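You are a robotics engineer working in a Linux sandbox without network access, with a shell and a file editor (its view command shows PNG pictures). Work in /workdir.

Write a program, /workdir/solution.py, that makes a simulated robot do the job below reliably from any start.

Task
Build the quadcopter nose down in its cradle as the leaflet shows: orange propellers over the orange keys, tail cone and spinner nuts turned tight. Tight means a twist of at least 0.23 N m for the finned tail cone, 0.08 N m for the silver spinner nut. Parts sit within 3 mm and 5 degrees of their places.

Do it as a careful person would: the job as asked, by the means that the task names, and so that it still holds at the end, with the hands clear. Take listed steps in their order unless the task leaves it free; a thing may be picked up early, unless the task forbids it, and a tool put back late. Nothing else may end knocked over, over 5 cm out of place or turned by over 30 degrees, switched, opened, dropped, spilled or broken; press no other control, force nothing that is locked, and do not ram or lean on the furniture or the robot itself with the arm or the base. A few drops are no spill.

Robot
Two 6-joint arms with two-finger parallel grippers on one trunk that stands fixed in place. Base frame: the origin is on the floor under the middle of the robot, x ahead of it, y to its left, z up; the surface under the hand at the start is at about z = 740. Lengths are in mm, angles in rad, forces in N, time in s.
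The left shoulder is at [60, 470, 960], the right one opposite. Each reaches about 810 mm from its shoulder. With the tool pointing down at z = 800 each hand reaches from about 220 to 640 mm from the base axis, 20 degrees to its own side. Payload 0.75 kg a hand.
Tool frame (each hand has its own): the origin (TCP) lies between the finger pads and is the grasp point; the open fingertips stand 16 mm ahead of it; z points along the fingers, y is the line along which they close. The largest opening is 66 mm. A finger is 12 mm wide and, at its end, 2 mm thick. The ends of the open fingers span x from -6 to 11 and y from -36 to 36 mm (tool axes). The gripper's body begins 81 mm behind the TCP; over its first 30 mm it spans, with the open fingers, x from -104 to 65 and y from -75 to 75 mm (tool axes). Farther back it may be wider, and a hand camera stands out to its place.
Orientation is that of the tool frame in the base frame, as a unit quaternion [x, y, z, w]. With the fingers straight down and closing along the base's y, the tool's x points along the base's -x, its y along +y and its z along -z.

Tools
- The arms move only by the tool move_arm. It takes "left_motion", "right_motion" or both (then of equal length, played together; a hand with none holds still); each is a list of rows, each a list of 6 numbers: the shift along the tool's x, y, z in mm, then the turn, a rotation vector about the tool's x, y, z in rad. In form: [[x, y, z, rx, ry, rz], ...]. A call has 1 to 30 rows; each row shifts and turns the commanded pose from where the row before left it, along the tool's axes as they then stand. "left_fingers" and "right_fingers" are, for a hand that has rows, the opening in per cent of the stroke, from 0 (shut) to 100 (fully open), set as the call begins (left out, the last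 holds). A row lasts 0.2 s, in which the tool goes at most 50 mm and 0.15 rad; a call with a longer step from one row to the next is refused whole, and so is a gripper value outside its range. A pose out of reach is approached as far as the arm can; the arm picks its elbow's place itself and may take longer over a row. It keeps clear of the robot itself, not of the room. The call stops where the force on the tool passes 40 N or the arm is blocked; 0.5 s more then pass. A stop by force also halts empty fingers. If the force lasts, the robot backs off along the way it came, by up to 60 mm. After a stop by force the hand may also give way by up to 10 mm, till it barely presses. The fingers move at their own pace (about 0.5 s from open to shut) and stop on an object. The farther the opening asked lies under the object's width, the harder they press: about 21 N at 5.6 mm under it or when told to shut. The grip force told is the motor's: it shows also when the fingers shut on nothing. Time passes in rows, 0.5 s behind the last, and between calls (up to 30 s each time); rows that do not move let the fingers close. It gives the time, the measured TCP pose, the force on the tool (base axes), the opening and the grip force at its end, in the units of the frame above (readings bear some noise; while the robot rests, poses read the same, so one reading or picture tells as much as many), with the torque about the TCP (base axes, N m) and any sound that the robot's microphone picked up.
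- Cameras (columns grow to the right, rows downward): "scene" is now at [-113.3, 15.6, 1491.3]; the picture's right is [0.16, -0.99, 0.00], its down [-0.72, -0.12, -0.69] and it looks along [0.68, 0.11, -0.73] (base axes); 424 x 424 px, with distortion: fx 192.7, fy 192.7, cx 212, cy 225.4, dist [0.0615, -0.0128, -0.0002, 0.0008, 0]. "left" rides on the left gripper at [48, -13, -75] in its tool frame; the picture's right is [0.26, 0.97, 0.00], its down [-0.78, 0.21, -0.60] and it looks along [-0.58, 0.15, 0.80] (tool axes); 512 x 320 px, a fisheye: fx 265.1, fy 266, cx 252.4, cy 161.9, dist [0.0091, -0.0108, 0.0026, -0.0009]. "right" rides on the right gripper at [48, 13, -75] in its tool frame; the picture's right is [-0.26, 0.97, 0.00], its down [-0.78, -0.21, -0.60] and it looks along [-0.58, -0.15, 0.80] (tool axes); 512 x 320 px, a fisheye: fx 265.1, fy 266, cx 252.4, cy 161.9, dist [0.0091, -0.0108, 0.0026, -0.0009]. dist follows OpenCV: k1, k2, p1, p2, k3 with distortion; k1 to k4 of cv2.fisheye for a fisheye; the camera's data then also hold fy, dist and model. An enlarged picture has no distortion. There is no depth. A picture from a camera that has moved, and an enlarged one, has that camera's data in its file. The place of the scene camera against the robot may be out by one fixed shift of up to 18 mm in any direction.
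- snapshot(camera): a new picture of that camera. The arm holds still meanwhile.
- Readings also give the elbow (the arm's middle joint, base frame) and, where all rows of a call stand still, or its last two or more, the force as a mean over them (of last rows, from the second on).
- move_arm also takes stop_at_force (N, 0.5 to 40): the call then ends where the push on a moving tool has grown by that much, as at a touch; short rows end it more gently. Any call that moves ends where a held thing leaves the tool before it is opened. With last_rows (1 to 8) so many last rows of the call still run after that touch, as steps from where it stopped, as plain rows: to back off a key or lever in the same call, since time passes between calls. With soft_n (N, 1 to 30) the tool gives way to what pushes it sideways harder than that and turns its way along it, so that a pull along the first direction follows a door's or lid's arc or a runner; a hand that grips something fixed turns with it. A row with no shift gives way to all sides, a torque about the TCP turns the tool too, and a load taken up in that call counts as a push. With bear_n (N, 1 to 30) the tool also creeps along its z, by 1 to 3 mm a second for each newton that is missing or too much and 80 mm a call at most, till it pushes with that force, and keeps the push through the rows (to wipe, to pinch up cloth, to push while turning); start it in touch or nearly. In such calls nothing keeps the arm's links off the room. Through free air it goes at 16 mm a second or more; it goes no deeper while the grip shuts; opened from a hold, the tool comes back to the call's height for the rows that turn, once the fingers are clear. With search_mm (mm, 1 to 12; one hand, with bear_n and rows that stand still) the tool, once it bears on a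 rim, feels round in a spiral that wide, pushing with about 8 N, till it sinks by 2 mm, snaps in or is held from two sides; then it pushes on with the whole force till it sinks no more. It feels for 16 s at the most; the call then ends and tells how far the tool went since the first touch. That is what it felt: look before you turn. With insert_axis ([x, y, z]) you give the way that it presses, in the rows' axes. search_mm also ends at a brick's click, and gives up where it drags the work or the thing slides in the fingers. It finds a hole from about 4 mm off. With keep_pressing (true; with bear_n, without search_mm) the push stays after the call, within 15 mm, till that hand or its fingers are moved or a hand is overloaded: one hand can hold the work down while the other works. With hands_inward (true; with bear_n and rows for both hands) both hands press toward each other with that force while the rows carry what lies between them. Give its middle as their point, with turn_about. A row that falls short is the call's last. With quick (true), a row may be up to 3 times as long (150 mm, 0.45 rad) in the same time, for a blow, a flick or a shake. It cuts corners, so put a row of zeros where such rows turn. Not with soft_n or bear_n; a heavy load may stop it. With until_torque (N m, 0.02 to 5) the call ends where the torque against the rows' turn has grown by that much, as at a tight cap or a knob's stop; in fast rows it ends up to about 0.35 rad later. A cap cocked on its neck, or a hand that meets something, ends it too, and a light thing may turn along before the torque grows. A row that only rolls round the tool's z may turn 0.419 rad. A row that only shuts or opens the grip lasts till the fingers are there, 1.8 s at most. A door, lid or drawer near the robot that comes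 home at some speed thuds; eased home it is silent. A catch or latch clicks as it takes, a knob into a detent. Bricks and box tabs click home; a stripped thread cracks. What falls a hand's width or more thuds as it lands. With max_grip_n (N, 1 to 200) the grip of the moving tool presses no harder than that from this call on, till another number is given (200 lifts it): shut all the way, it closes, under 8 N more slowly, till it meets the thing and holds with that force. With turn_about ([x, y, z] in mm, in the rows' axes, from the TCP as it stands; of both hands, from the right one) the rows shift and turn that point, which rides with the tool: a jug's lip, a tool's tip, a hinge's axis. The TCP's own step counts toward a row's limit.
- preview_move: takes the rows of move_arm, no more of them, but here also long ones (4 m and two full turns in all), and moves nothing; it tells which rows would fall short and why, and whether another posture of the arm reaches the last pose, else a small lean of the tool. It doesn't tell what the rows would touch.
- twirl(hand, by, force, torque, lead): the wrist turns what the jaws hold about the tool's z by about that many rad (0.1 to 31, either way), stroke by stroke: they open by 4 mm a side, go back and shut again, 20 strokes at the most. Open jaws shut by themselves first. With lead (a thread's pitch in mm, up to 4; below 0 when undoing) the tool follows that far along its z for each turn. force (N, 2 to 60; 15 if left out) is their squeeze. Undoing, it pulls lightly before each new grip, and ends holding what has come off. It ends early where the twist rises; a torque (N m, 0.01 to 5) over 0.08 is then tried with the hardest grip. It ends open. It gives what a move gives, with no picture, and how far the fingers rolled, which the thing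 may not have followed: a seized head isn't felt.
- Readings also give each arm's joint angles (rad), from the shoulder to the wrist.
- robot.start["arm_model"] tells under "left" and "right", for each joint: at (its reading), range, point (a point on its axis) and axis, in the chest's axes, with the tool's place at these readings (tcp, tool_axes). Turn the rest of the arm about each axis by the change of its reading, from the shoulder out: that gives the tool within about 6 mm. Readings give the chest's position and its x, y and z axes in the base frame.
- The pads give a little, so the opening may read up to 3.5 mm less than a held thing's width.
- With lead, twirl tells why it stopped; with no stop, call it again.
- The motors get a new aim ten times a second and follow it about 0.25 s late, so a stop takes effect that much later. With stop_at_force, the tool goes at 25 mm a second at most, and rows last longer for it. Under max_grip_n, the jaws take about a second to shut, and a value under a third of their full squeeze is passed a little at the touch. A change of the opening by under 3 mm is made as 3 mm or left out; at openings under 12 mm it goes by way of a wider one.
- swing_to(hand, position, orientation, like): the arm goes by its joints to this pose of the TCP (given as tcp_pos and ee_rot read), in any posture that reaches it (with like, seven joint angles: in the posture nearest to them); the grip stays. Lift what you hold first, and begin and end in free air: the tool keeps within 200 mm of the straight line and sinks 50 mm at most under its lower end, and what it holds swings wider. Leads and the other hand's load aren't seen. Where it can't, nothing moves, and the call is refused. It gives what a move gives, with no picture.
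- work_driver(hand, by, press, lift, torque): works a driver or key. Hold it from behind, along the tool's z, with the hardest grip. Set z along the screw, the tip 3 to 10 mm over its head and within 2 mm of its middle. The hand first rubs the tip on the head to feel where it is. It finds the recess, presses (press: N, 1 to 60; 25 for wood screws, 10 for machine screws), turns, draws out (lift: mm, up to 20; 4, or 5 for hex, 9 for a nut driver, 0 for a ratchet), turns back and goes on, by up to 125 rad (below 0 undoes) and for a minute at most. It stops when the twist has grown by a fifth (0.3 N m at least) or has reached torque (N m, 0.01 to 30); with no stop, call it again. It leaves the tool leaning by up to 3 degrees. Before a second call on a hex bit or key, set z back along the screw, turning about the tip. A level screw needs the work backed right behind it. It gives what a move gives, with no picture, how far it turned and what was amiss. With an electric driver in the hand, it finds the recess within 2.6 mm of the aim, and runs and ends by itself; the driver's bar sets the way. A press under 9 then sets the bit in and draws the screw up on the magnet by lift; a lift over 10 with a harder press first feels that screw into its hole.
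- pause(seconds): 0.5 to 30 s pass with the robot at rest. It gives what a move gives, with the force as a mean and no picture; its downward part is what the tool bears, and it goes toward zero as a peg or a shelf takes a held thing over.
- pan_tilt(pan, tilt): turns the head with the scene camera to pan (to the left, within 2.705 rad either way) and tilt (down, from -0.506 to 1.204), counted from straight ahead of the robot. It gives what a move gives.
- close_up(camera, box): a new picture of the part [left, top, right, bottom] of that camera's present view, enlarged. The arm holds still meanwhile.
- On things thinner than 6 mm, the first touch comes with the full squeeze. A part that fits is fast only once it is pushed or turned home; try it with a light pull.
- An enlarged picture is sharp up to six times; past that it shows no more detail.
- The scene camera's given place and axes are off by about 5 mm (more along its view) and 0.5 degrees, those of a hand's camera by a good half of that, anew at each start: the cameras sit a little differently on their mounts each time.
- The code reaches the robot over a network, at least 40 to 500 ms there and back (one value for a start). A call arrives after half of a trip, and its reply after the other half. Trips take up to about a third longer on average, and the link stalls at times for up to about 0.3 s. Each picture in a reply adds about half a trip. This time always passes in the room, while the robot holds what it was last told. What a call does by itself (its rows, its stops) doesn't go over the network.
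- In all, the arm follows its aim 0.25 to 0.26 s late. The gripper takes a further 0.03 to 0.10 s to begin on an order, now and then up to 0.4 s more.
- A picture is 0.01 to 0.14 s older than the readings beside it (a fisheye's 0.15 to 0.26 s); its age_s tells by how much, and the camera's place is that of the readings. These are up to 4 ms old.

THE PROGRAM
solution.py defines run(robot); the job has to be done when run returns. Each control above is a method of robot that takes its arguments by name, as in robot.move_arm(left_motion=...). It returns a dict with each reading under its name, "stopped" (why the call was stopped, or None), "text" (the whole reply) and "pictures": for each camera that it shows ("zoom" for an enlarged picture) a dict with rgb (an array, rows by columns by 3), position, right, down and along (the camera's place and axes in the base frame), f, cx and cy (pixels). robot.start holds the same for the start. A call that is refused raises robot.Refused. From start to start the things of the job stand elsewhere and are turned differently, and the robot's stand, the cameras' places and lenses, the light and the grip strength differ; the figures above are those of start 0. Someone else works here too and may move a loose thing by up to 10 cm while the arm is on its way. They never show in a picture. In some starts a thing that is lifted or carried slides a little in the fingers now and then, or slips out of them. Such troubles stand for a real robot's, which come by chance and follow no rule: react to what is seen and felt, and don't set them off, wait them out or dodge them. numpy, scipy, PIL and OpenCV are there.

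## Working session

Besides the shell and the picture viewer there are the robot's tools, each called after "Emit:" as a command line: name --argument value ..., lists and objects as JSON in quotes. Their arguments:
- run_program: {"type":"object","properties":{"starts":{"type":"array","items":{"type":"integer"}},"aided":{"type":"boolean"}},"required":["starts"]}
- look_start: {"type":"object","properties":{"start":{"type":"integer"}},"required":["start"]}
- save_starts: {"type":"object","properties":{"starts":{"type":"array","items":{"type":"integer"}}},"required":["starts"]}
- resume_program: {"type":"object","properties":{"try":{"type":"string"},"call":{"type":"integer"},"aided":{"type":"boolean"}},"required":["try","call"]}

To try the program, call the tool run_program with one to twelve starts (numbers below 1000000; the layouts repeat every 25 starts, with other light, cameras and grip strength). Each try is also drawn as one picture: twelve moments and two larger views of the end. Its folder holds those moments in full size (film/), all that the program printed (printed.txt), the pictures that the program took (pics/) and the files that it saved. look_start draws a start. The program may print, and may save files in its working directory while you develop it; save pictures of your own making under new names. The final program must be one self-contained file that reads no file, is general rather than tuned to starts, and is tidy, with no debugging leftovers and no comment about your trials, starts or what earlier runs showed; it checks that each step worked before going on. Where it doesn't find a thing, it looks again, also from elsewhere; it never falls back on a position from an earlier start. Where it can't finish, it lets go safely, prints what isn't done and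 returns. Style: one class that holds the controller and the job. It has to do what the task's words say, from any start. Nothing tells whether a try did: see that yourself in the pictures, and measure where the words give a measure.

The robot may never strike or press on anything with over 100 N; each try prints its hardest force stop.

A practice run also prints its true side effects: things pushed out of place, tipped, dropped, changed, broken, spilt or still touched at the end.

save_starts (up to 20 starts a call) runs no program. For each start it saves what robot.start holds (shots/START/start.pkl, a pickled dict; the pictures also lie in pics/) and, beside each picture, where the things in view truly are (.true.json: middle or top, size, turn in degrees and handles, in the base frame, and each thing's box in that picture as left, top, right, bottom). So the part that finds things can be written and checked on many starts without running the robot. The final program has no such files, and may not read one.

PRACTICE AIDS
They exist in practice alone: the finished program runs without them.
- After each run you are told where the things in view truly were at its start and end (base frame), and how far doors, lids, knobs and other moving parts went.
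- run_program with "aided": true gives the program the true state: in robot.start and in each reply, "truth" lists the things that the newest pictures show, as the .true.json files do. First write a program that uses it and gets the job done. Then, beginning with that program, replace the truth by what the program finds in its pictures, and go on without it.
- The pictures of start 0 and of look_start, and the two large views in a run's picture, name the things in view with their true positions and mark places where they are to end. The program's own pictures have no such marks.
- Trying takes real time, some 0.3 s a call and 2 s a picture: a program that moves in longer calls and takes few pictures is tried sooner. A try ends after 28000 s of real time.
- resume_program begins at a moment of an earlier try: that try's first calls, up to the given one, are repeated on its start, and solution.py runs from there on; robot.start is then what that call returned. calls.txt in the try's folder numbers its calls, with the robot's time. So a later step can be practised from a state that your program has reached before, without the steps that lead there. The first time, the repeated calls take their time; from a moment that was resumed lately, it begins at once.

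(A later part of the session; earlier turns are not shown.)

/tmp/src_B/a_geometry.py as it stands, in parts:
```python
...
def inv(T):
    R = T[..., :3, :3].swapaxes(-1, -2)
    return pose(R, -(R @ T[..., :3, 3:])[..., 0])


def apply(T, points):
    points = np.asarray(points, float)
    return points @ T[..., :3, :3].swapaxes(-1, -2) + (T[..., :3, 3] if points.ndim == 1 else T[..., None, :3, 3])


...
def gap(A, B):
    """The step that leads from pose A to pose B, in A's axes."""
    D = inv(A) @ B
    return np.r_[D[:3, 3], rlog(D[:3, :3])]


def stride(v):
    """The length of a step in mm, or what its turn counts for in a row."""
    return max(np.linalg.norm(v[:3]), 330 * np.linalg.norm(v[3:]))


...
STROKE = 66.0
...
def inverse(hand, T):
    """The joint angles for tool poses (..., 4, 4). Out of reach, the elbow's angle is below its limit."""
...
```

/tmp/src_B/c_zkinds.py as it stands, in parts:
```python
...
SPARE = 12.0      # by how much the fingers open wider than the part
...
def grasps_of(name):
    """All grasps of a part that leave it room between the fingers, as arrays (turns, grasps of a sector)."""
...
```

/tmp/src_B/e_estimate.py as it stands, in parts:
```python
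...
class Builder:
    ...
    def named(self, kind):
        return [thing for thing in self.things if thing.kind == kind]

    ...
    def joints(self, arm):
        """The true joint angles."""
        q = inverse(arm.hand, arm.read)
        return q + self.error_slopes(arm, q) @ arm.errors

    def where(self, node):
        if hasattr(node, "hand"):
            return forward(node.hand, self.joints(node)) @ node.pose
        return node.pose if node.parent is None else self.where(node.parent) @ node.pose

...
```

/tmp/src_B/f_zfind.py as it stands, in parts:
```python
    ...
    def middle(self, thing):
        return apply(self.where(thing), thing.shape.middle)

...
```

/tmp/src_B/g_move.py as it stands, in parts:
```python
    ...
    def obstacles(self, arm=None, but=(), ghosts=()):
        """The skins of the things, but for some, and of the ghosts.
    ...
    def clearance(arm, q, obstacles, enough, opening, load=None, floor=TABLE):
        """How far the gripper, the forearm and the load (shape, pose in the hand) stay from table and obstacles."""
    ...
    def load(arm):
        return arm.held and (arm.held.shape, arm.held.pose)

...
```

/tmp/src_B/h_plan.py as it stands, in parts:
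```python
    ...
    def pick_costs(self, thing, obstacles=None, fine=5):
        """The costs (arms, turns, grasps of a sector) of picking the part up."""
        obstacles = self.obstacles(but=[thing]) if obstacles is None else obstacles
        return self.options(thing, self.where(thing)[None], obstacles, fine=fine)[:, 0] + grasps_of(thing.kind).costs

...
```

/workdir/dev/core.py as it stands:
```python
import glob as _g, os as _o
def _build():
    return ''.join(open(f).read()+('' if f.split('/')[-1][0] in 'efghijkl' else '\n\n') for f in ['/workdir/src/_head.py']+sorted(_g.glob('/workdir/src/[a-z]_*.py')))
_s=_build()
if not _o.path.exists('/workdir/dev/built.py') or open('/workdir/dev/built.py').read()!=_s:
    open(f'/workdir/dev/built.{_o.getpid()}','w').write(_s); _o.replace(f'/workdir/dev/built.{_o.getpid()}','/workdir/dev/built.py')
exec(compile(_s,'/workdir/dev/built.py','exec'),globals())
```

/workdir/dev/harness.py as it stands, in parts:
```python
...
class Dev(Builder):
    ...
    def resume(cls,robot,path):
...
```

```bash
cd /workdir; grep -v " fit \|TEXT\|oriented" runs/050_start15/log.txt | grep -n "wing" | head -30 | cut -c1-200; cat > /tmp/an215.py <<'E'
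import sys; sys.path.insert(0,'/workdir/dev')
from harness import *
class R:
    Refused=Exception; start=None
for ck in ('t1','t4','t7'):
    b=Dev.resume(R(),f'/workdir/runs/059_start215/ck_{ck}.pkl')
    w=min(b.named('wing'),key=lambda t:np.linalg.norm(b.middle(t)-(472,331,758)))
    rack=b.named('rack')[0]
    print(ck,'wing',b.middle(w),'rack',b.where(rack)[:3,3], gap(np.eye(4),b.where(rack))[3:], 'wing in rack',apply(inv(b.where(rack)),b.middle(w)))
    arm=b.arms[0]; print('tool',b.where(arm)[:3,3],b.where(arm)[:3,2],arm.opening,b.joints(arm))
    G=grasps_of('wing'); c=b.pick_costs(w)
    d=[stride(gap(b.where(arm),b.where(w)@G.poses[0,k])) for k in range(len(G.widths))]; k=np.argmin(d)
    print('grasp',k,G.widths[k],gap(b.where(w)@G.poses[0,k],b.where(arm))*(1,1,1,57,57,57),c[0,0,k])
    for k in np.argsort(c[0,0])[:12]:
        T=b.where(w)@G.poses[0,k]; q=inverse('left',T)
        print('  ',k,G.widths[k],round(c[0,0,k],2),T[:3,2],q,b.clearance(arm,q[None],b.obstacles(but=[w]),7,min(G.widths[k]+SPARE,STROKE)),b.clearance(arm,q[None],b.obstacles(but=[w]),7,G.widths[k]))
E
cd dev; OPENBLAS_NUM_THREADS=1 python3 /tmp/an215.py
```

```text
1:[9s cpu22 c22]   scan 1 leaf 0.86 crad 0.90 rack 0.77 tray 0.83 bin 0.86 spoo 0.83 fuse 0.88 pack 0.80 cont 0.72 cone 0.83 wing 0.84 wing 0.82 wing 0.82 wing 0.65 oran 0.97 oran 0.96 whit 0.97 whit 
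7:[179s cpu32 c82] move_aside wing [471.51 332.44 758.03]
8:[185s cpu34 c84] pick_for wing [8.86  inf] [4.63 4.69] [18.3  inf]
9:[202s cpu35 c95] grip wing width 28.8 28.8 [-2.12  4.01  0.14 -0.52 -0.16 -0.25]
25:[346s cpu42 c177] SEAT 10 wing [594.6   53.3  924.08]
26:[359s cpu44 c181] pick_for wing [0.55  inf] [0.67 2.29] [1.49  inf]
27:[369s cpu44 c187] grip wing width 9.0 8.3 [ 0.39  0.42  0.87 -0.16  0.04 -0.06]
29:[391s cpu45 c199] lined wing [-2.38 -2.51 62.93] rot [ 0.13  0.05 -0.42] [3.6, -2.0, -0.7] 8.3
30:[400s cpu45 c206]    land wing [-0.16 -0.93 56.99] rot [-0.32 -0.1   0.01] [6.1, -5.9, 0.9] 8.3
31:[403s cpu45 c208]    land wing [ 0.12 -0.16 57.59] rot [ 0.08  0.02 -0.1 ] [4.5, -5.4, 1.0] 8.3
33:[408s cpu46 c216] sunk wing [ 0.41 -0.16 44.1 ] rot [ 0.12 -0.01 -0.09] [6.5, -5.4, 0.4] 8.3
35:[426s cpu47 c230] sunk wing [ 0.35 -0.3   3.41] rot [-0.56 -0.72 -0.48] [3.2, -3.4, 0.4] 8.3
36:[453s cpu48 c244] gauge True wing [-0.49  0.3  -0.09] rot [-0.15  0.62 -0.21]
38:[453s cpu48 c244] SEAT 7 wing [491.14 -52.96 924.09]
39:[459s cpu52 c246] pick_for wing [1.66  inf] [0.69 1.79] [10.46   inf]
40:[471s cpu52 c252] grip wing width 28.8 28.8 [ 0.38 -0.74  0.33  0.18 -0.02  0.38]
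43:[504s cpu53 c266] grip wing width 9.0 9.9 [ 0.18  0.3   0.23  0.05 -0.14 -0.14]
45:[522s cpu55 c279] lined wing [ 0.15 -1.49 64.25] rot [ 0.02 -0.33  0.1 ] [-1.8, -2.9, 1.6] 9.9
46:[532s cpu55 c287]    land wing [ 0.82  0.71 54.57] rot [-0.14 -0.11 -0.33] [-3.8, -3.3, 2.4] 9.9
47:[535s cpu55 c289]    land wing [-0.36  1.02 55.38] rot [-0.14  0.1  -0.33] [-3.5, -2.0, 2.1] 9.9
48:[538s cpu55 c291]    land wing [ 0.2   0.27 56.65] rot [ 0.36  0.04 -0.04] [-3.8, -2.8, 2.1] 9.9
50:[544s cpu56 c301] sunk wing [-0.13 -0.5  42.71] rot [-0.14  0.33  1.15] [-3.4, -2.5, 2.4] 9.9
52:[555s cpu57 c311] sunk wing [-0.31 -0.28 26.43] rot [-0.08  0.58  1.25] [-3.5, -3.5, 0.9] 9.9
53:[574s cpu58 c319] gauge True wing [-0.17 -0.63  0.07] rot [-0.22  0.56  0.12]
55:[574s cpu58 c319] SEAT 1 wing [489.55 156.97 924.11]
56:[584s cpu59 c322] pick_for wing [1.74  inf] [0.8  2.23] [3.25  inf]
57:[594s cpu59 c328] grip wing width 28.8 28.8 [-2.62  0.34  0.11  0.07 -0.54  0.03]
59:[609s cpu60 c340] lined wing [-1.14 -0.03 66.7 ] rot [-0.39  0.08 -0.07] [4.2, -3.0, 0.3] 28.8
60:[618s cpu61 c348]    land wing [-0.56  0.12 55.57] rot [ 0.03 -0.05 -0.07] [5.0, -3.5, 0.2] 28.8
62:[623s cpu61 c357] sunk wing [ 0.38  0.06 45.07] rot [-0.16  0.06  0.26] [4.5, -5.1, -0.5] 28.8
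t1 wing [471.67 331.46 757.8 ] rack [407.68 296.6  739.27] [-0.    0.   -0.08] wing in rack [61.06 39.73 18.61]
tool [491.15 345.46 785.85] [-0.29 -0.5  -0.82] 43.5 [0.05 0.77 1.46 0.57 1.27 0.92]
grasp 968 39.5 [ 19.45  -0.84 -12.37   1.01   1.13   0.12] inf
   474 28.8 8.77 [ 0.38  0.56 -0.74] [ 0.75  0.69  1.79 -0.89  1.02  0.95] [-0.31] [0.04]
   652 28.8 8.87 [ 0.38  0.56 -0.74] [ 0.75  0.68  1.81 -0.9   1.02 -2.17] [-0.31] [0.04]
   802 27.6 8.96 [-0.12  0.71 -0.7 ] [ 0.64  1.    1.16 -0.52  1.62  0.57] [-0.21] [-0.71]
   799 27.6 8.97 [ 0.59  0.42 -0.68] [ 0.76  0.65  1.95 -1.26  0.85  1.27] [-0.29] [-0.17]
   913 27.6 9.01 [ 0.59  0.42 -0.68] [ 0.76  0.65  1.98 -1.28  0.85 -1.85] [-0.29] [-0.17]
   801 27.6 9.11 [ 0.14  0.65 -0.74] [ 0.69  0.84  1.46 -0.66  1.31  0.7 ] [-0.67] [-0.42]
   798 27.6 9.19 [ 0.77  0.26 -0.58] [ 0.76  0.64  2.14 -1.78  0.83  1.75] [-0.5] [-0.72]
   911 27.6 9.25 [ 0.14  0.65 -0.74] [ 0.7   0.82  1.49 -0.66  1.29 -2.43] [-0.67] [-0.42]
   914 27.6 9.32 [ 0.77  0.26 -0.58] [ 0.76  0.64  2.16 -1.8   0.83 -1.36] [-0.5] [-0.72]
   923 32.0 10.94 [-0.3  -0.48 -0.83] [0.08 0.8  1.48 0.56 1.22 0.92] [-0.68] [-1.04]
   960 32.0 11.02 [-0.3  -0.48 -0.83] [ 0.09  0.79  1.49  0.56  1.22 -2.21] [-0.68] [-1.04]
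   984 39.5 inf [ 0.14  0.42 -0.9 ] [ 0.49  0.68  1.65 -0.56  0.97  1.94] [-1.31] [-3.]
t4 wing [472.06 330.18 758.23] rack [407.17 297.06 739.24] [-0.    0.   -0.08] wing in rack [62.08 38.05 19.14]
tool [443.12 285.9  775.99] [ 0.39  0.56 -0.73] 38.1 [ 0.77  0.68  1.78 -0.89  1.04  0.94]
grasp 474 28.8 [-2.27 -1.54 -9.82 -0.44 -0.65  0.23] 8.79316526128647
   489 28.8 8.75 [ 0.53  0.24 -0.81] [ 0.67  0.52  2.08 -1.21  0.59  1.3 ] [-0.13] [1.2]
   474 28.8 8.79 [ 0.38  0.55 -0.74] [ 0.75  0.69  1.79 -0.89  1.02  0.94] [-0.36] [0.78]
   668 28.8 8.79 [ 0.53  0.24 -0.81] [ 0.68  0.52  2.1  -1.24  0.58 -1.81] [-0.13] [1.2]
   652 28.8 8.89 [ 0.38  0.55 -0.74] [ 0.75  0.68  1.81 -0.9   1.01 -2.18] [-0.36] [0.78]
   801 27.6 9.11 [ 0.14  0.65 -0.75] [ 0.69  0.84  1.46 -0.66  1.31  0.69] [-0.67] [0.64]
   943 32.0 9.23 [ 0.02  0.2  -0.98] [ 0.43  0.65  1.64 -0.24  0.93 -1.46] [-0.52] [-1.1]
   939 32.0 9.24 [ 0.02  0.2  -0.98] [ 0.42  0.65  1.64 -0.24  0.93  1.67] [-0.52] [-0.97]
   911 27.6 9.25 [ 0.14  0.65 -0.75] [ 0.7   0.82  1.49 -0.66  1.3  -2.43] [-0.67] [0.64]
   944 32.0 9.31 [ 0.08  0.31 -0.95] [ 0.49  0.66  1.65 -0.39  0.95 -1.31] [-0.45] [-1.45]
   938 32.0 9.37 [ 0.08  0.31 -0.95] [ 0.48  0.66  1.65 -0.4   0.95  1.82] [-0.45] [-1.45]
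   945 32.0 9.55 [ 0.14  0.42 -0.9 ] [ 0.55  0.69  1.64 -0.54  0.99 -1.17] [-0.44] [-0.79]
   937 32.0 9.62 [ 0.14  0.42 -0.9 ] [ 0.53  0.68  1.64 -0.54  0.99  1.96] [-0.44] [-0.32]
t7 wing [474.49 330.11 758.47] rack [407.21 297.05 739.24] [-0.    0.   -0.08] wing in rack [64.47 38.18 19.38]
tool [491.06 341.2  770.51] [-0.04  0.1  -0.99] 57.8 [ 0.32  0.66  1.6  -0.09  0.96 -1.65]
grasp 989 39.5 [ 0.75  0.54 -1.26  0.66  0.17 -0.1 ] 5.284539051465616
   987 39.5 5.27 [-0.03  0.09 -1.  ] [ 0.31  0.66  1.61 -0.09  0.94  1.47] [0.81] [-0.41]
   989 39.5 5.28 [-0.03  0.09 -1.  ] [ 0.32  0.66  1.61 -0.09  0.94 -1.66] [0.81] [-0.41]
   474 28.8 8.73 [ 0.38  0.56 -0.74] [ 0.75  0.7   1.78 -0.89  1.03  0.94] [-0.23] [0.85]
   489 28.8 8.74 [ 0.53  0.25 -0.81] [ 0.67  0.53  2.07 -1.21  0.59  1.29] [-0.1] [0.05]
   491 28.8 8.76 [ 0.06  0.45 -0.89] [ 0.61  0.7   1.6  -0.47  1.11  0.57] [-0.62] [0.57]
   668 28.8 8.81 [ 0.53  0.25 -0.81] [ 0.68  0.52  2.09 -1.24  0.59 -1.82] [-0.16] [0.05]
   490 28.8 8.82 [ 0.31  0.36 -0.88] [ 0.65  0.59  1.85 -0.72  0.81  0.8 ] [-0.64] [0.47]
   652 28.8 8.83 [ 0.38  0.56 -0.74] [ 0.75  0.69  1.8  -0.9   1.02 -2.18] [-0.23] [0.85]
   801 27.6 8.86 [ 0.14  0.66 -0.74] [ 0.69  0.85  1.45 -0.66  1.31  0.69] [-0.29] [0.35]
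   666 28.8 8.92 [ 0.06  0.45 -0.89] [ 0.62  0.69  1.63 -0.47  1.1  -2.56] [-0.62] [0.57]
   667 28.8 8.95 [ 0.31  0.36 -0.88] [ 0.65  0.58  1.88 -0.73  0.8  -2.32] [-0.64] [0.47]
   911 27.6 9.0 [ 0.14  0.66 -0.74] [ 0.7   0.83  1.48 -0.66  1.3  -2.43] [-0.29] [0.35]
```

```bash
cd /workdir; grep -n "TEXT" runs/059_start215/log.txt | head -20 | cut -c1-300; python3 - <<'E'
import pickle,numpy as np
np.set_printoptions(precision=3,suppress=True,linewidth=200)
M=pickle.load(open('/workdir/runs/059_start215/moves.pkl','rb'))
L=[m for m in M if m['hand']=='left']
for m in L[:26]: print(m['rows'],m['want'],m['q']-m['want'])
E
```

```text
302:[537s cpu77 c449]    TEXT heard: thud, thud
13 [ 0.243 -0.616  1.936 -0.058  1.583  0.235] [ 0.001 -0.003 -0.011 -0.002  0.002  0.006]
12 [ 0.725  0.098  1.987  0.36   0.553 -0.118] [ 0.003 -0.     0.001  0.    -0.002  0.003]
10 [ 0.317  0.947  0.985  0.976  1.424 -1.096] [-0.002 -0.003 -0.005 -0.002  0.003  0.006]
26 [ 1.183  0.844  1.17  -0.809  1.226  1.384] [-0.001 -0.009  0.012  0.    -0.009 -0.004]
33 [0.551 0.806 0.95  0.499 1.251 2.283] [-0.002  0.003 -0.001  0.004 -0.003 -0.006]
31 [ 0.95   0.446  1.708 -0.674  0.553  0.325] [ 0.001  0.005 -0.001 -0.006 -0.     0.007]
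15 [ 0.24  -0.621  1.946 -0.047  1.56   0.229] [-0.004 -0.005  0.001  0.003 -0.007 -0.008]
10 [ 0.794  0.348  1.965 -0.53   1.263  0.592] [-0.004  0.004 -0.002  0.002 -0.    -0.001]
12 [0.262 0.66  1.327 0.207 0.749 0.309] [ 0.001  0.001 -0.009 -0.006  0.008  0.003]
17 [ 0.967  0.459  1.897  0.435  0.477 -0.46 ] [-0.     0.003 -0.     0.011 -0.002 -0.011]
16 [ 0.244 -0.62   1.946 -0.047  1.559  0.229] [-0.012 -0.003 -0.     0.009 -0.001 -0.007]
13 [ 0.651  0.781  1.341 -0.474  1.446  1.343] [ 0.005 -0.005  0.006  0.002 -0.004  0.004]
18 [0.037 0.749 1.424 0.539 1.311 0.939] [ 0.005 -0.005  0.004 -0.005  0.     0.004]
4 [0.066 0.774 1.471 0.559 1.237 0.925] [-0.01  -0.005 -0.011  0.004  0.019 -0.005]
3 [0.082 0.791 1.49  0.571 1.199 0.917] [-0.029 -0.033 -0.01   0.004  0.039 -0.011]
1 [0.08  0.798 1.481 0.574 1.215 0.912] [-0.027 -0.037 -0.004  0.002  0.026 -0.005]
1 [0.079 0.8   1.477 0.573 1.22  0.912] [-0.027 -0.038 -0.002  0.004  0.024 -0.006]
1 [0.079 0.802 1.475 0.572 1.222 0.913] [-0.026 -0.035 -0.008  0.001  0.028 -0.002]
1 [0.08  0.801 1.476 0.572 1.221 0.915] [-0.027 -0.034 -0.008  0.003  0.03  -0.004]
1 [0.079 0.801 1.476 0.573 1.221 0.914] [-0.026 -0.034 -0.009  0.003  0.03  -0.002]
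1 [0.079 0.801 1.476 0.573 1.221 0.914] [-0.026 -0.034 -0.009  0.003  0.029 -0.003]
1 [0.079 0.801 1.476 0.573 1.221 0.914] [-0.027 -0.035 -0.007  0.004  0.026 -0.003]
1 [0.079 0.8   1.478 0.574 1.219 0.914] [-0.026 -0.031 -0.014  0.003  0.034  0.   ]
1 [0.079 0.802 1.474 0.572 1.223 0.915] [-0.027 -0.036 -0.006  0.006  0.026 -0.004]
3 [0.021 0.739 1.422 0.556 1.325 0.93 ] [ 0.001  0.     0.    -0.003 -0.003  0.003]
14 [ 0.245 -0.621  1.946 -0.047  1.559  0.23 ] [ 0.    -0.004 -0.006 -0.002  0.006  0.   ]
```

```bash
cd /workdir; grep -v "TEXT" runs/059_start238/log.txt | awk '/SEAT .* orange/{f=1} f' | grep -v "oriented" | cut -c1-200 | head -150
```

```text
[1226s cpu144 c959] SEAT 8 orange propeller [540.77 -58.05 943.45]
[1236s cpu144 c962]   fit 468 right orange propeller q0.90 n233 d1.8/-0.4 r0.4
[1241s cpu144 c964]   fit 469 right orange propeller q0.85 n216 d1.3/0.8 r0.9
[1245s cpu145 c966]   fit 470 right orange propeller q0.90 n229 d1.0/-1.4 r0.2
[1245s cpu145 c966] pick_for orange propeller [ inf 0.16] [0.59 0.16] [ inf 0.57]
[1248s cpu145 c968]   fit 471 right orange propeller q0.88 n225 d0.6/-0.0 r0.3
[1250s cpu145 c970]   fit 472 right orange propeller q0.87 n223 d1.6/0.6 r0.2
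[1252s cpu145 c972] grip orange propeller width 13.7 10.8 [-0.92 -2.11 -0.14  0.43 -0.01 -0.27]
[1253s cpu145 c974]   fit 473 right orange propeller q0.84 n157 d2.2/1.1 r0.7
[1253s cpu145 c974] fetch right 0.137163896630487 False
[1258s cpu145 c976]   fit 474 right orange propeller q0.78 n159 d0.0/-0.1 r0.1
[1258s cpu145 c977]   fit 475 right wing q0.78 n346 d1.4/-0.4 r0.8
[1258s cpu145 c978]   fit 476 right orange propeller q0.76 n159 d0.0/-0.0 r0.1
[1258s cpu146 c979]   fit 477 scene wing q0.87 n243 d0.2/0.5 r0.2
[1258s cpu146 c980]   fit 478 scene orange propeller q0.93 n36 d0.6/0.5 r0.2
[1263s cpu146 c982]   fit 479 left orange propeller q0.85 n134 d1.4/3.5 r2.9
[1263s cpu146 c983]   fit 480 left wing q0.73 n400 d1.2/-0.2 r0.4
[1267s cpu146 c985]   fit 481 left orange propeller q0.92 n114 d3.1/-1.4 r1.1
[1267s cpu146 c986]   fit 482 left wing q0.69 n340 d1.3/0.4 r0.5
[1269s cpu147 c988]   fit 483 left orange propeller q0.85 n122 d1.4/0.4 r0.6
[1269s cpu147 c989]   fit 484 left wing q0.62 n276 d0.3/0.5 r0.2
[1276s cpu147 c991]   fit 485 left orange propeller q0.78 n119 d3.4/-0.7 r0.6
[1276s cpu147 c992]   fit 486 left wing q0.70 n400 d0.5/-0.8 r0.1
[1276s cpu147 c992] lined orange propeller [ 0.8   0.4  33.71] rot [-0.76  0.82 -0.4 ] [-2.8, -1.8, -0.7] 10.8
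[1277s cpu147 c994]   fit 487 left orange propeller q0.26 n119 d0.3/0.7 r0.5
[1277s cpu147 c995]   fit 488 left wing q0.72 n400 d0.3/-0.4 r0.1
[1277s cpu148 c996]   fit 489 right orange propeller q0.27 n158 d0.8/0.2 r0.1
[1277s cpu148 c997]   fit 490 right wing q0.76 n311 d0.5/-0.6 r0.2
[1277s cpu148 c998]   fit 491 scene orange propeller q0.93 n27 d2.4/2.3 r0.7
[1277s cpu148 c999]   fit 492 scene wing q0.85 n227 d0.1/-0.2 r0.1
[1280s cpu148 c1000]    land orange propeller [ 0.21 -0.23 19.31] rot [ 0.03 -0.23  0.09] [7.2, 6.5, 0.3] 10.8
[1283s cpu148 c1003]    lower left -0.5 lag 0.5
[1283s cpu148 c1004]   fit 493 left orange propeller q0.79 n117 d2.8/-1.0 r1.1
[1283s cpu148 c1005]   fit 494 left wing q0.72 n400 d0.2/-1.1 r0.5
[1283s cpu148 c1006]   fit 495 right orange propeller q0.78 n154 d1.1/-0.5 r0.6
[1283s cpu148 c1007]   fit 496 right wing q0.74 n245 d0.6/-1.2 r0.8
[1283s cpu149 c1009]   fit 497 scene wing q0.81 n195 d0.3/-0.5 r0.2
[1283s cpu149 c1009] sunk orange propeller [-1.05  0.06 10.55] rot [ 0.82 -0.1   0.89] [5.9, 6.3, 0.7] 10.8
[1288s cpu149 c1013]    lower left 0.7 lag 4.3
[1288s cpu149 c1014]   fit 498 left orange propeller q0.77 n123 d0.2/-0.3 r0.4
[1288s cpu149 c1015]   fit 499 left wing q0.72 n390 d0.5/-0.4 r0.4
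[1288s cpu149 c1016]   fit 500 right orange propeller q0.81 n141 d0.2/0.3 r0.1
[1288s cpu149 c1017]   fit 501 right wing q0.67 n208 d0.7/-0.2 r0.4
[1288s cpu149 c1019]   fit 502 scene wing q0.80 n175 d0.1/-0.8 r0.1
[1288s cpu149 c1019] sunk orange propeller [-1.06 -0.19  3.71] rot [ 0.86 -0.53  0.86] [3.7, 3.7, 0.6] 10.8
[1294s cpu149 c1023]   fit 503 right orange propeller q0.86 n189 d1.1/1.5 r1.1
[1294s cpu150 c1024]   fit 504 right wing q0.66 n328 d0.1/-1.1 r0.3
[1294s cpu150 c1024] gauge True orange propeller [ 0.34 -0.15 -0.2 ] rot [ 0.51 -0.71  0.17]
[1294s cpu150 c1024] CHECKPOINT s10 555 MB
[1294s cpu150 c1024] SEAT 2 orange propeller [545.34 151.34 942.04]
[1302s cpu150 c1027]   fit 505 right orange propeller q0.89 n223 d2.7/2.9 r0.4
[1306s cpu150 c1029]   fit 506 right orange propeller q0.88 n229 d1.0/0.2 r0.5
[1306s cpu152 c1029] pick_for orange propeller [ inf 0.43] [0.09  inf] [ inf 7.48]
[1312s cpu152 c1031]   fit 507 right orange propeller q0.94 n212 d0.9/0.1 r0.2
[1313s cpu152 c1033]   fit 508 right orange propeller q0.92 n216 d0.6/0.7 r0.2
[1316s cpu152 c1035] grip orange propeller width 13.7 10.8 [ 0.24 -0.46 -0.99  0.43  0.08 -0.09]
[1317s cpu153 c1037]   fit 509 right orange propeller q0.89 n166 d1.0/0.9 r2.0
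[1317s cpu153 c1037] fetch right inf False
[1317s cpu153 c1037]   swap inf relay 5.808276125453842
[1323s cpu153 c1039] SETBACK RuntimeError('the right arm was stopped: stopped in row 16 (right hand): the held thing left the tool; the commanded pose is now the measured one') send:1706 < follow:1717
[1323s cpu153 c1039] CHECKPOINT t2 555 MB
[1329s cpu153 c1042]   fit 510 scene white propeller q0.98 n86 d2.6/1.1 r0.9
[1329s cpu153 c1043]   fit 511 scene nut q0.67 n36 d0.1/3.6 r0.1
[1329s cpu153 c1044]   fit 512 scene nut q0.72 n45 d1.5/-5.3 r0.2
[1329s cpu154 c1045]   fit 513 scene nut q0.66 n45 d0.5/-0.8 r0.1
[1329s cpu154 c1046]   fit 514 scene nut q0.63 n39 d3.0/6.5 r0.2
[1329s cpu157 c1058]   scan 515 oran 0.68
[1338s cpu157 c1060]   fit 516 right orange propeller q0.52 n208 d4.4/-3.4 r15.6
[1338s cpu159 c1061]   scan 517 oran 0.57
[1342s cpu159 c1063]   fit 518 right orange propeller q0.41 n210 d0.7/-1.1 r2.2
[1342s cpu161 c1065]   scan 519 oran 0.61
[1346s cpu161 c1067]   fit 520 right orange propeller q0.48 n213 d5.2/2.8 r13.5
[1346s cpu163 c1069]   scan 521 oran 0.62
[1350s cpu164 c1071]   fit 522 right orange propeller q0.41 n210 d0.2/0.5 r2.6
[1350s cpu165 c1073]   scan 523 oran 0.64
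[1350s cpu165 c1073] SEAT 2 orange propeller [545.36 151.38 942.04]
[1355s cpu166 c1075]   fit 524 right orange propeller q0.48 n211 d2.6/-2.6 r9.8
[1358s cpu167 c1077]   fit 525 right orange propeller q0.33 n212 d8.5/-4.4 r9.1
[1363s cpu167 c1079]   fit 526 right orange propeller q0.48 n207 d6.0/-11.2 r10.9
[1368s cpu167 c1081]   fit 527 right orange propeller q0.32 n179 d12.1/5.3 r5.0
[1368s cpu169 c1081] pick_for orange propeller [8.21 0.48] [0.09  inf] [21.23 50.48]
[1379s cpu170 c1084]   fit 528 left orange propeller q0.26 n163 d2.9/3.6 r5.7
[1379s cpu170 c1084] SETBACK RuntimeError('the orange propeller is not where it was') grip:2046 < pick:2131 < pick_for:2189 < fetch:2210 < fit:2383 < install:2759 < install:81 < advance:2839
[1379s cpu170 c1084] CHECKPOINT t3 573 MB
[1385s cpu170 c1086]   fit 529 scene white propeller q0.98 n86 d0.1/0.5 r0.1
[1385s cpu170 c1087]   fit 530 scene nut q0.66 n35 d0.2/4.0 r0.0
[1385s cpu170 c1088]   fit 531 scene nut q0.72 n44 d0.7/-2.2 r0.1
[1385s cpu170 c1089]   fit 532 scene nut q0.66 n45 d0.1/0.5 r0.2
[1385s cpu170 c1090]   fit 533 scene nut q0.59 n39 d2.5/5.6 r0.1
[1385s cpu170 c1091]   fit 534 scene orange propeller q0.52 n92 d3.4/-0.0 r15.9
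[1391s cpu171 c1093]   fit 535 right orange propeller q0.46 n211 d3.6/4.2 r21.5
[1391s cpu172 c1094]   scan 536 oran 0.60
[1394s cpu173 c1096]   fit 537 right orange propeller q0.41 n210 d0.2/1.0 r0.8
[1399s cpu173 c1098]   fit 538 right orange propeller q0.39 n207 d4.3/1.4 r8.8
[1402s cpu175 c1101]   scan 539 oran 0.59
[1407s cpu175 c1103]   fit 540 right orange propeller q0.44 n217 d2.9/5.1 r16.1
[1407s cpu177 c1104]   scan 541 oran 0.57
[1410s cpu177 c1106]   fit 542 right orange propeller q0.33 n217 d0.7/-1.5 r3.0
[1410s cpu179 c1107]   scan 543 ~oran 0.48
[1410s cpu181 c1111]   scan 544 ~oran 0.43
[1419s cpu181 c1113]   fit 545 right orange propeller q0.31 n211 d4.2/-2.9 r7.3
[1419s cpu183 c1114]   scan 546 oran 0.51
[1423s cpu183 c1116]   fit 547 right orange propeller q0.27 n193 d3.7/6.4 r1.6
[1423s cpu185 c1117]   scan 548 oran 0.59
[1426s cpu185 c1119]   fit 549 right orange propeller q0.43 n201 d0.8/-1.7 r2.0
[1426s cpu187 c1120]   scan 550 oran 0.56
[1430s cpu187 c1122]   fit 551 right orange propeller q0.49 n186 d4.0/-0.0 r9.4
[1436s cpu187 c1124]   fit 552 right orange propeller q0.48 n189 d15.5/3.6 r13.8
[1446s cpu187 c1128]   scan 553 
[1451s cpu188 c1131]   scan 554 
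[1458s cpu190 c1135]   scan 555 oran 0.51
[1463s cpu190 c1137]   fit 556 right orange propeller q0.47 n209 d6.9/-10.3 r18.4
[1463s cpu192 c1138]   scan 557 ~oran 0.46
[1463s cpu194 c1142]   scan 558 ~oran 0.35
[1470s cpu194 c1144]   fit 559 right orange propeller q0.33 n196 d11.2/-6.4 r11.9
[1470s cpu195 c1145]   scan 560 oran 0.49
[1474s cpu196 c1147]   fit 561 right orange propeller q0.27 n214 d1.3/2.7 r1.3
[1474s cpu197 c1149]   scan 562 ~oran 0.41
[1474s cpu199 c1153]   scan 563 ~oran 0.32
[1483s cpu199 c1155]   fit 564 right orange propeller q0.26 n215 d0.8/-0.3 r0.4
[1483s cpu201 c1156]   scan 565 oran 0.58
[1486s cpu201 c1158]   fit 566 right orange propeller q0.31 n221 d2.8/2.4 r12.9
[1486s cpu202 c1160]   scan 567 ~oran 0.20
[1486s cpu204 c1164]   scan 568 ~oran 0.05
[1493s cpu204 c1166]   fit 569 right orange propeller q0.41 n217 d4.2/-5.7 r6.1
[1496s cpu205 c1169]   scan 570 
[1500s cpu205 c1172]   scan 571 
[1504s cpu205 c1175]   scan 572 
[1508s cpu205 c1180]   scan 573 
[1512s cpu206 c1185]   scan 574 
[1516s cpu206 c1188]   scan 575 
[1519s cpu206 c1193]   scan 576 
[1525s cpu207 c1198]   scan 577 
[1528s cpu207 c1201]   scan 578 
[1535s cpu208 c1207]   scan 579 ~oran 0.16
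[1541s cpu209 c1210]   scan 580 
[1550s cpu209 c1214]   scan 581 
[1550s cpu209 c1214] SEAT 2 orange propeller [545.36 151.38 942.05]
[1550s cpu209 c1214] SETBACK RuntimeError('no orange propeller is found') choose:2717 < install:2756 < install:81 < advance:2839
[1550s cpu209 c1214] CHECKPOINT t4 573 MB
[1554s cpu209 c1216]   fit 582 scene white propeller q0.98 n86 d0.1/0.5 r0.0
[1554s cpu209 c1217]   fit 583 scene nut q0.67 n36 d0.2/4.2 r0.1
[1554s cpu209 c1218]   fit 584 scene nut q0.77 n44 d0.3/-0.8 r0.1
[1554s cpu210 c1219]   fit 585 scene nut q0.61 n46 d0.6/-1.4 r0.2
[1554s cpu210 c1220]   fit 586 scene nut q0.60 n40 d2.7/5.9 r0.2
[1554s cpu212 c1232]   scan 587 oran 0.64
[1562s cpu212 c1234]   fit 588 right orange propeller q0.51 n204 d3.5/0.4 r10.1
[1562s cpu214 c1235]   scan 589 oran 0.55
[1566s cpu214 c1237]   fit 590 right orange propeller q0.39 n212 d1.1/1.5 r1.4
[1566s cpu215 c1238]   scan 591 oran 0.56
```

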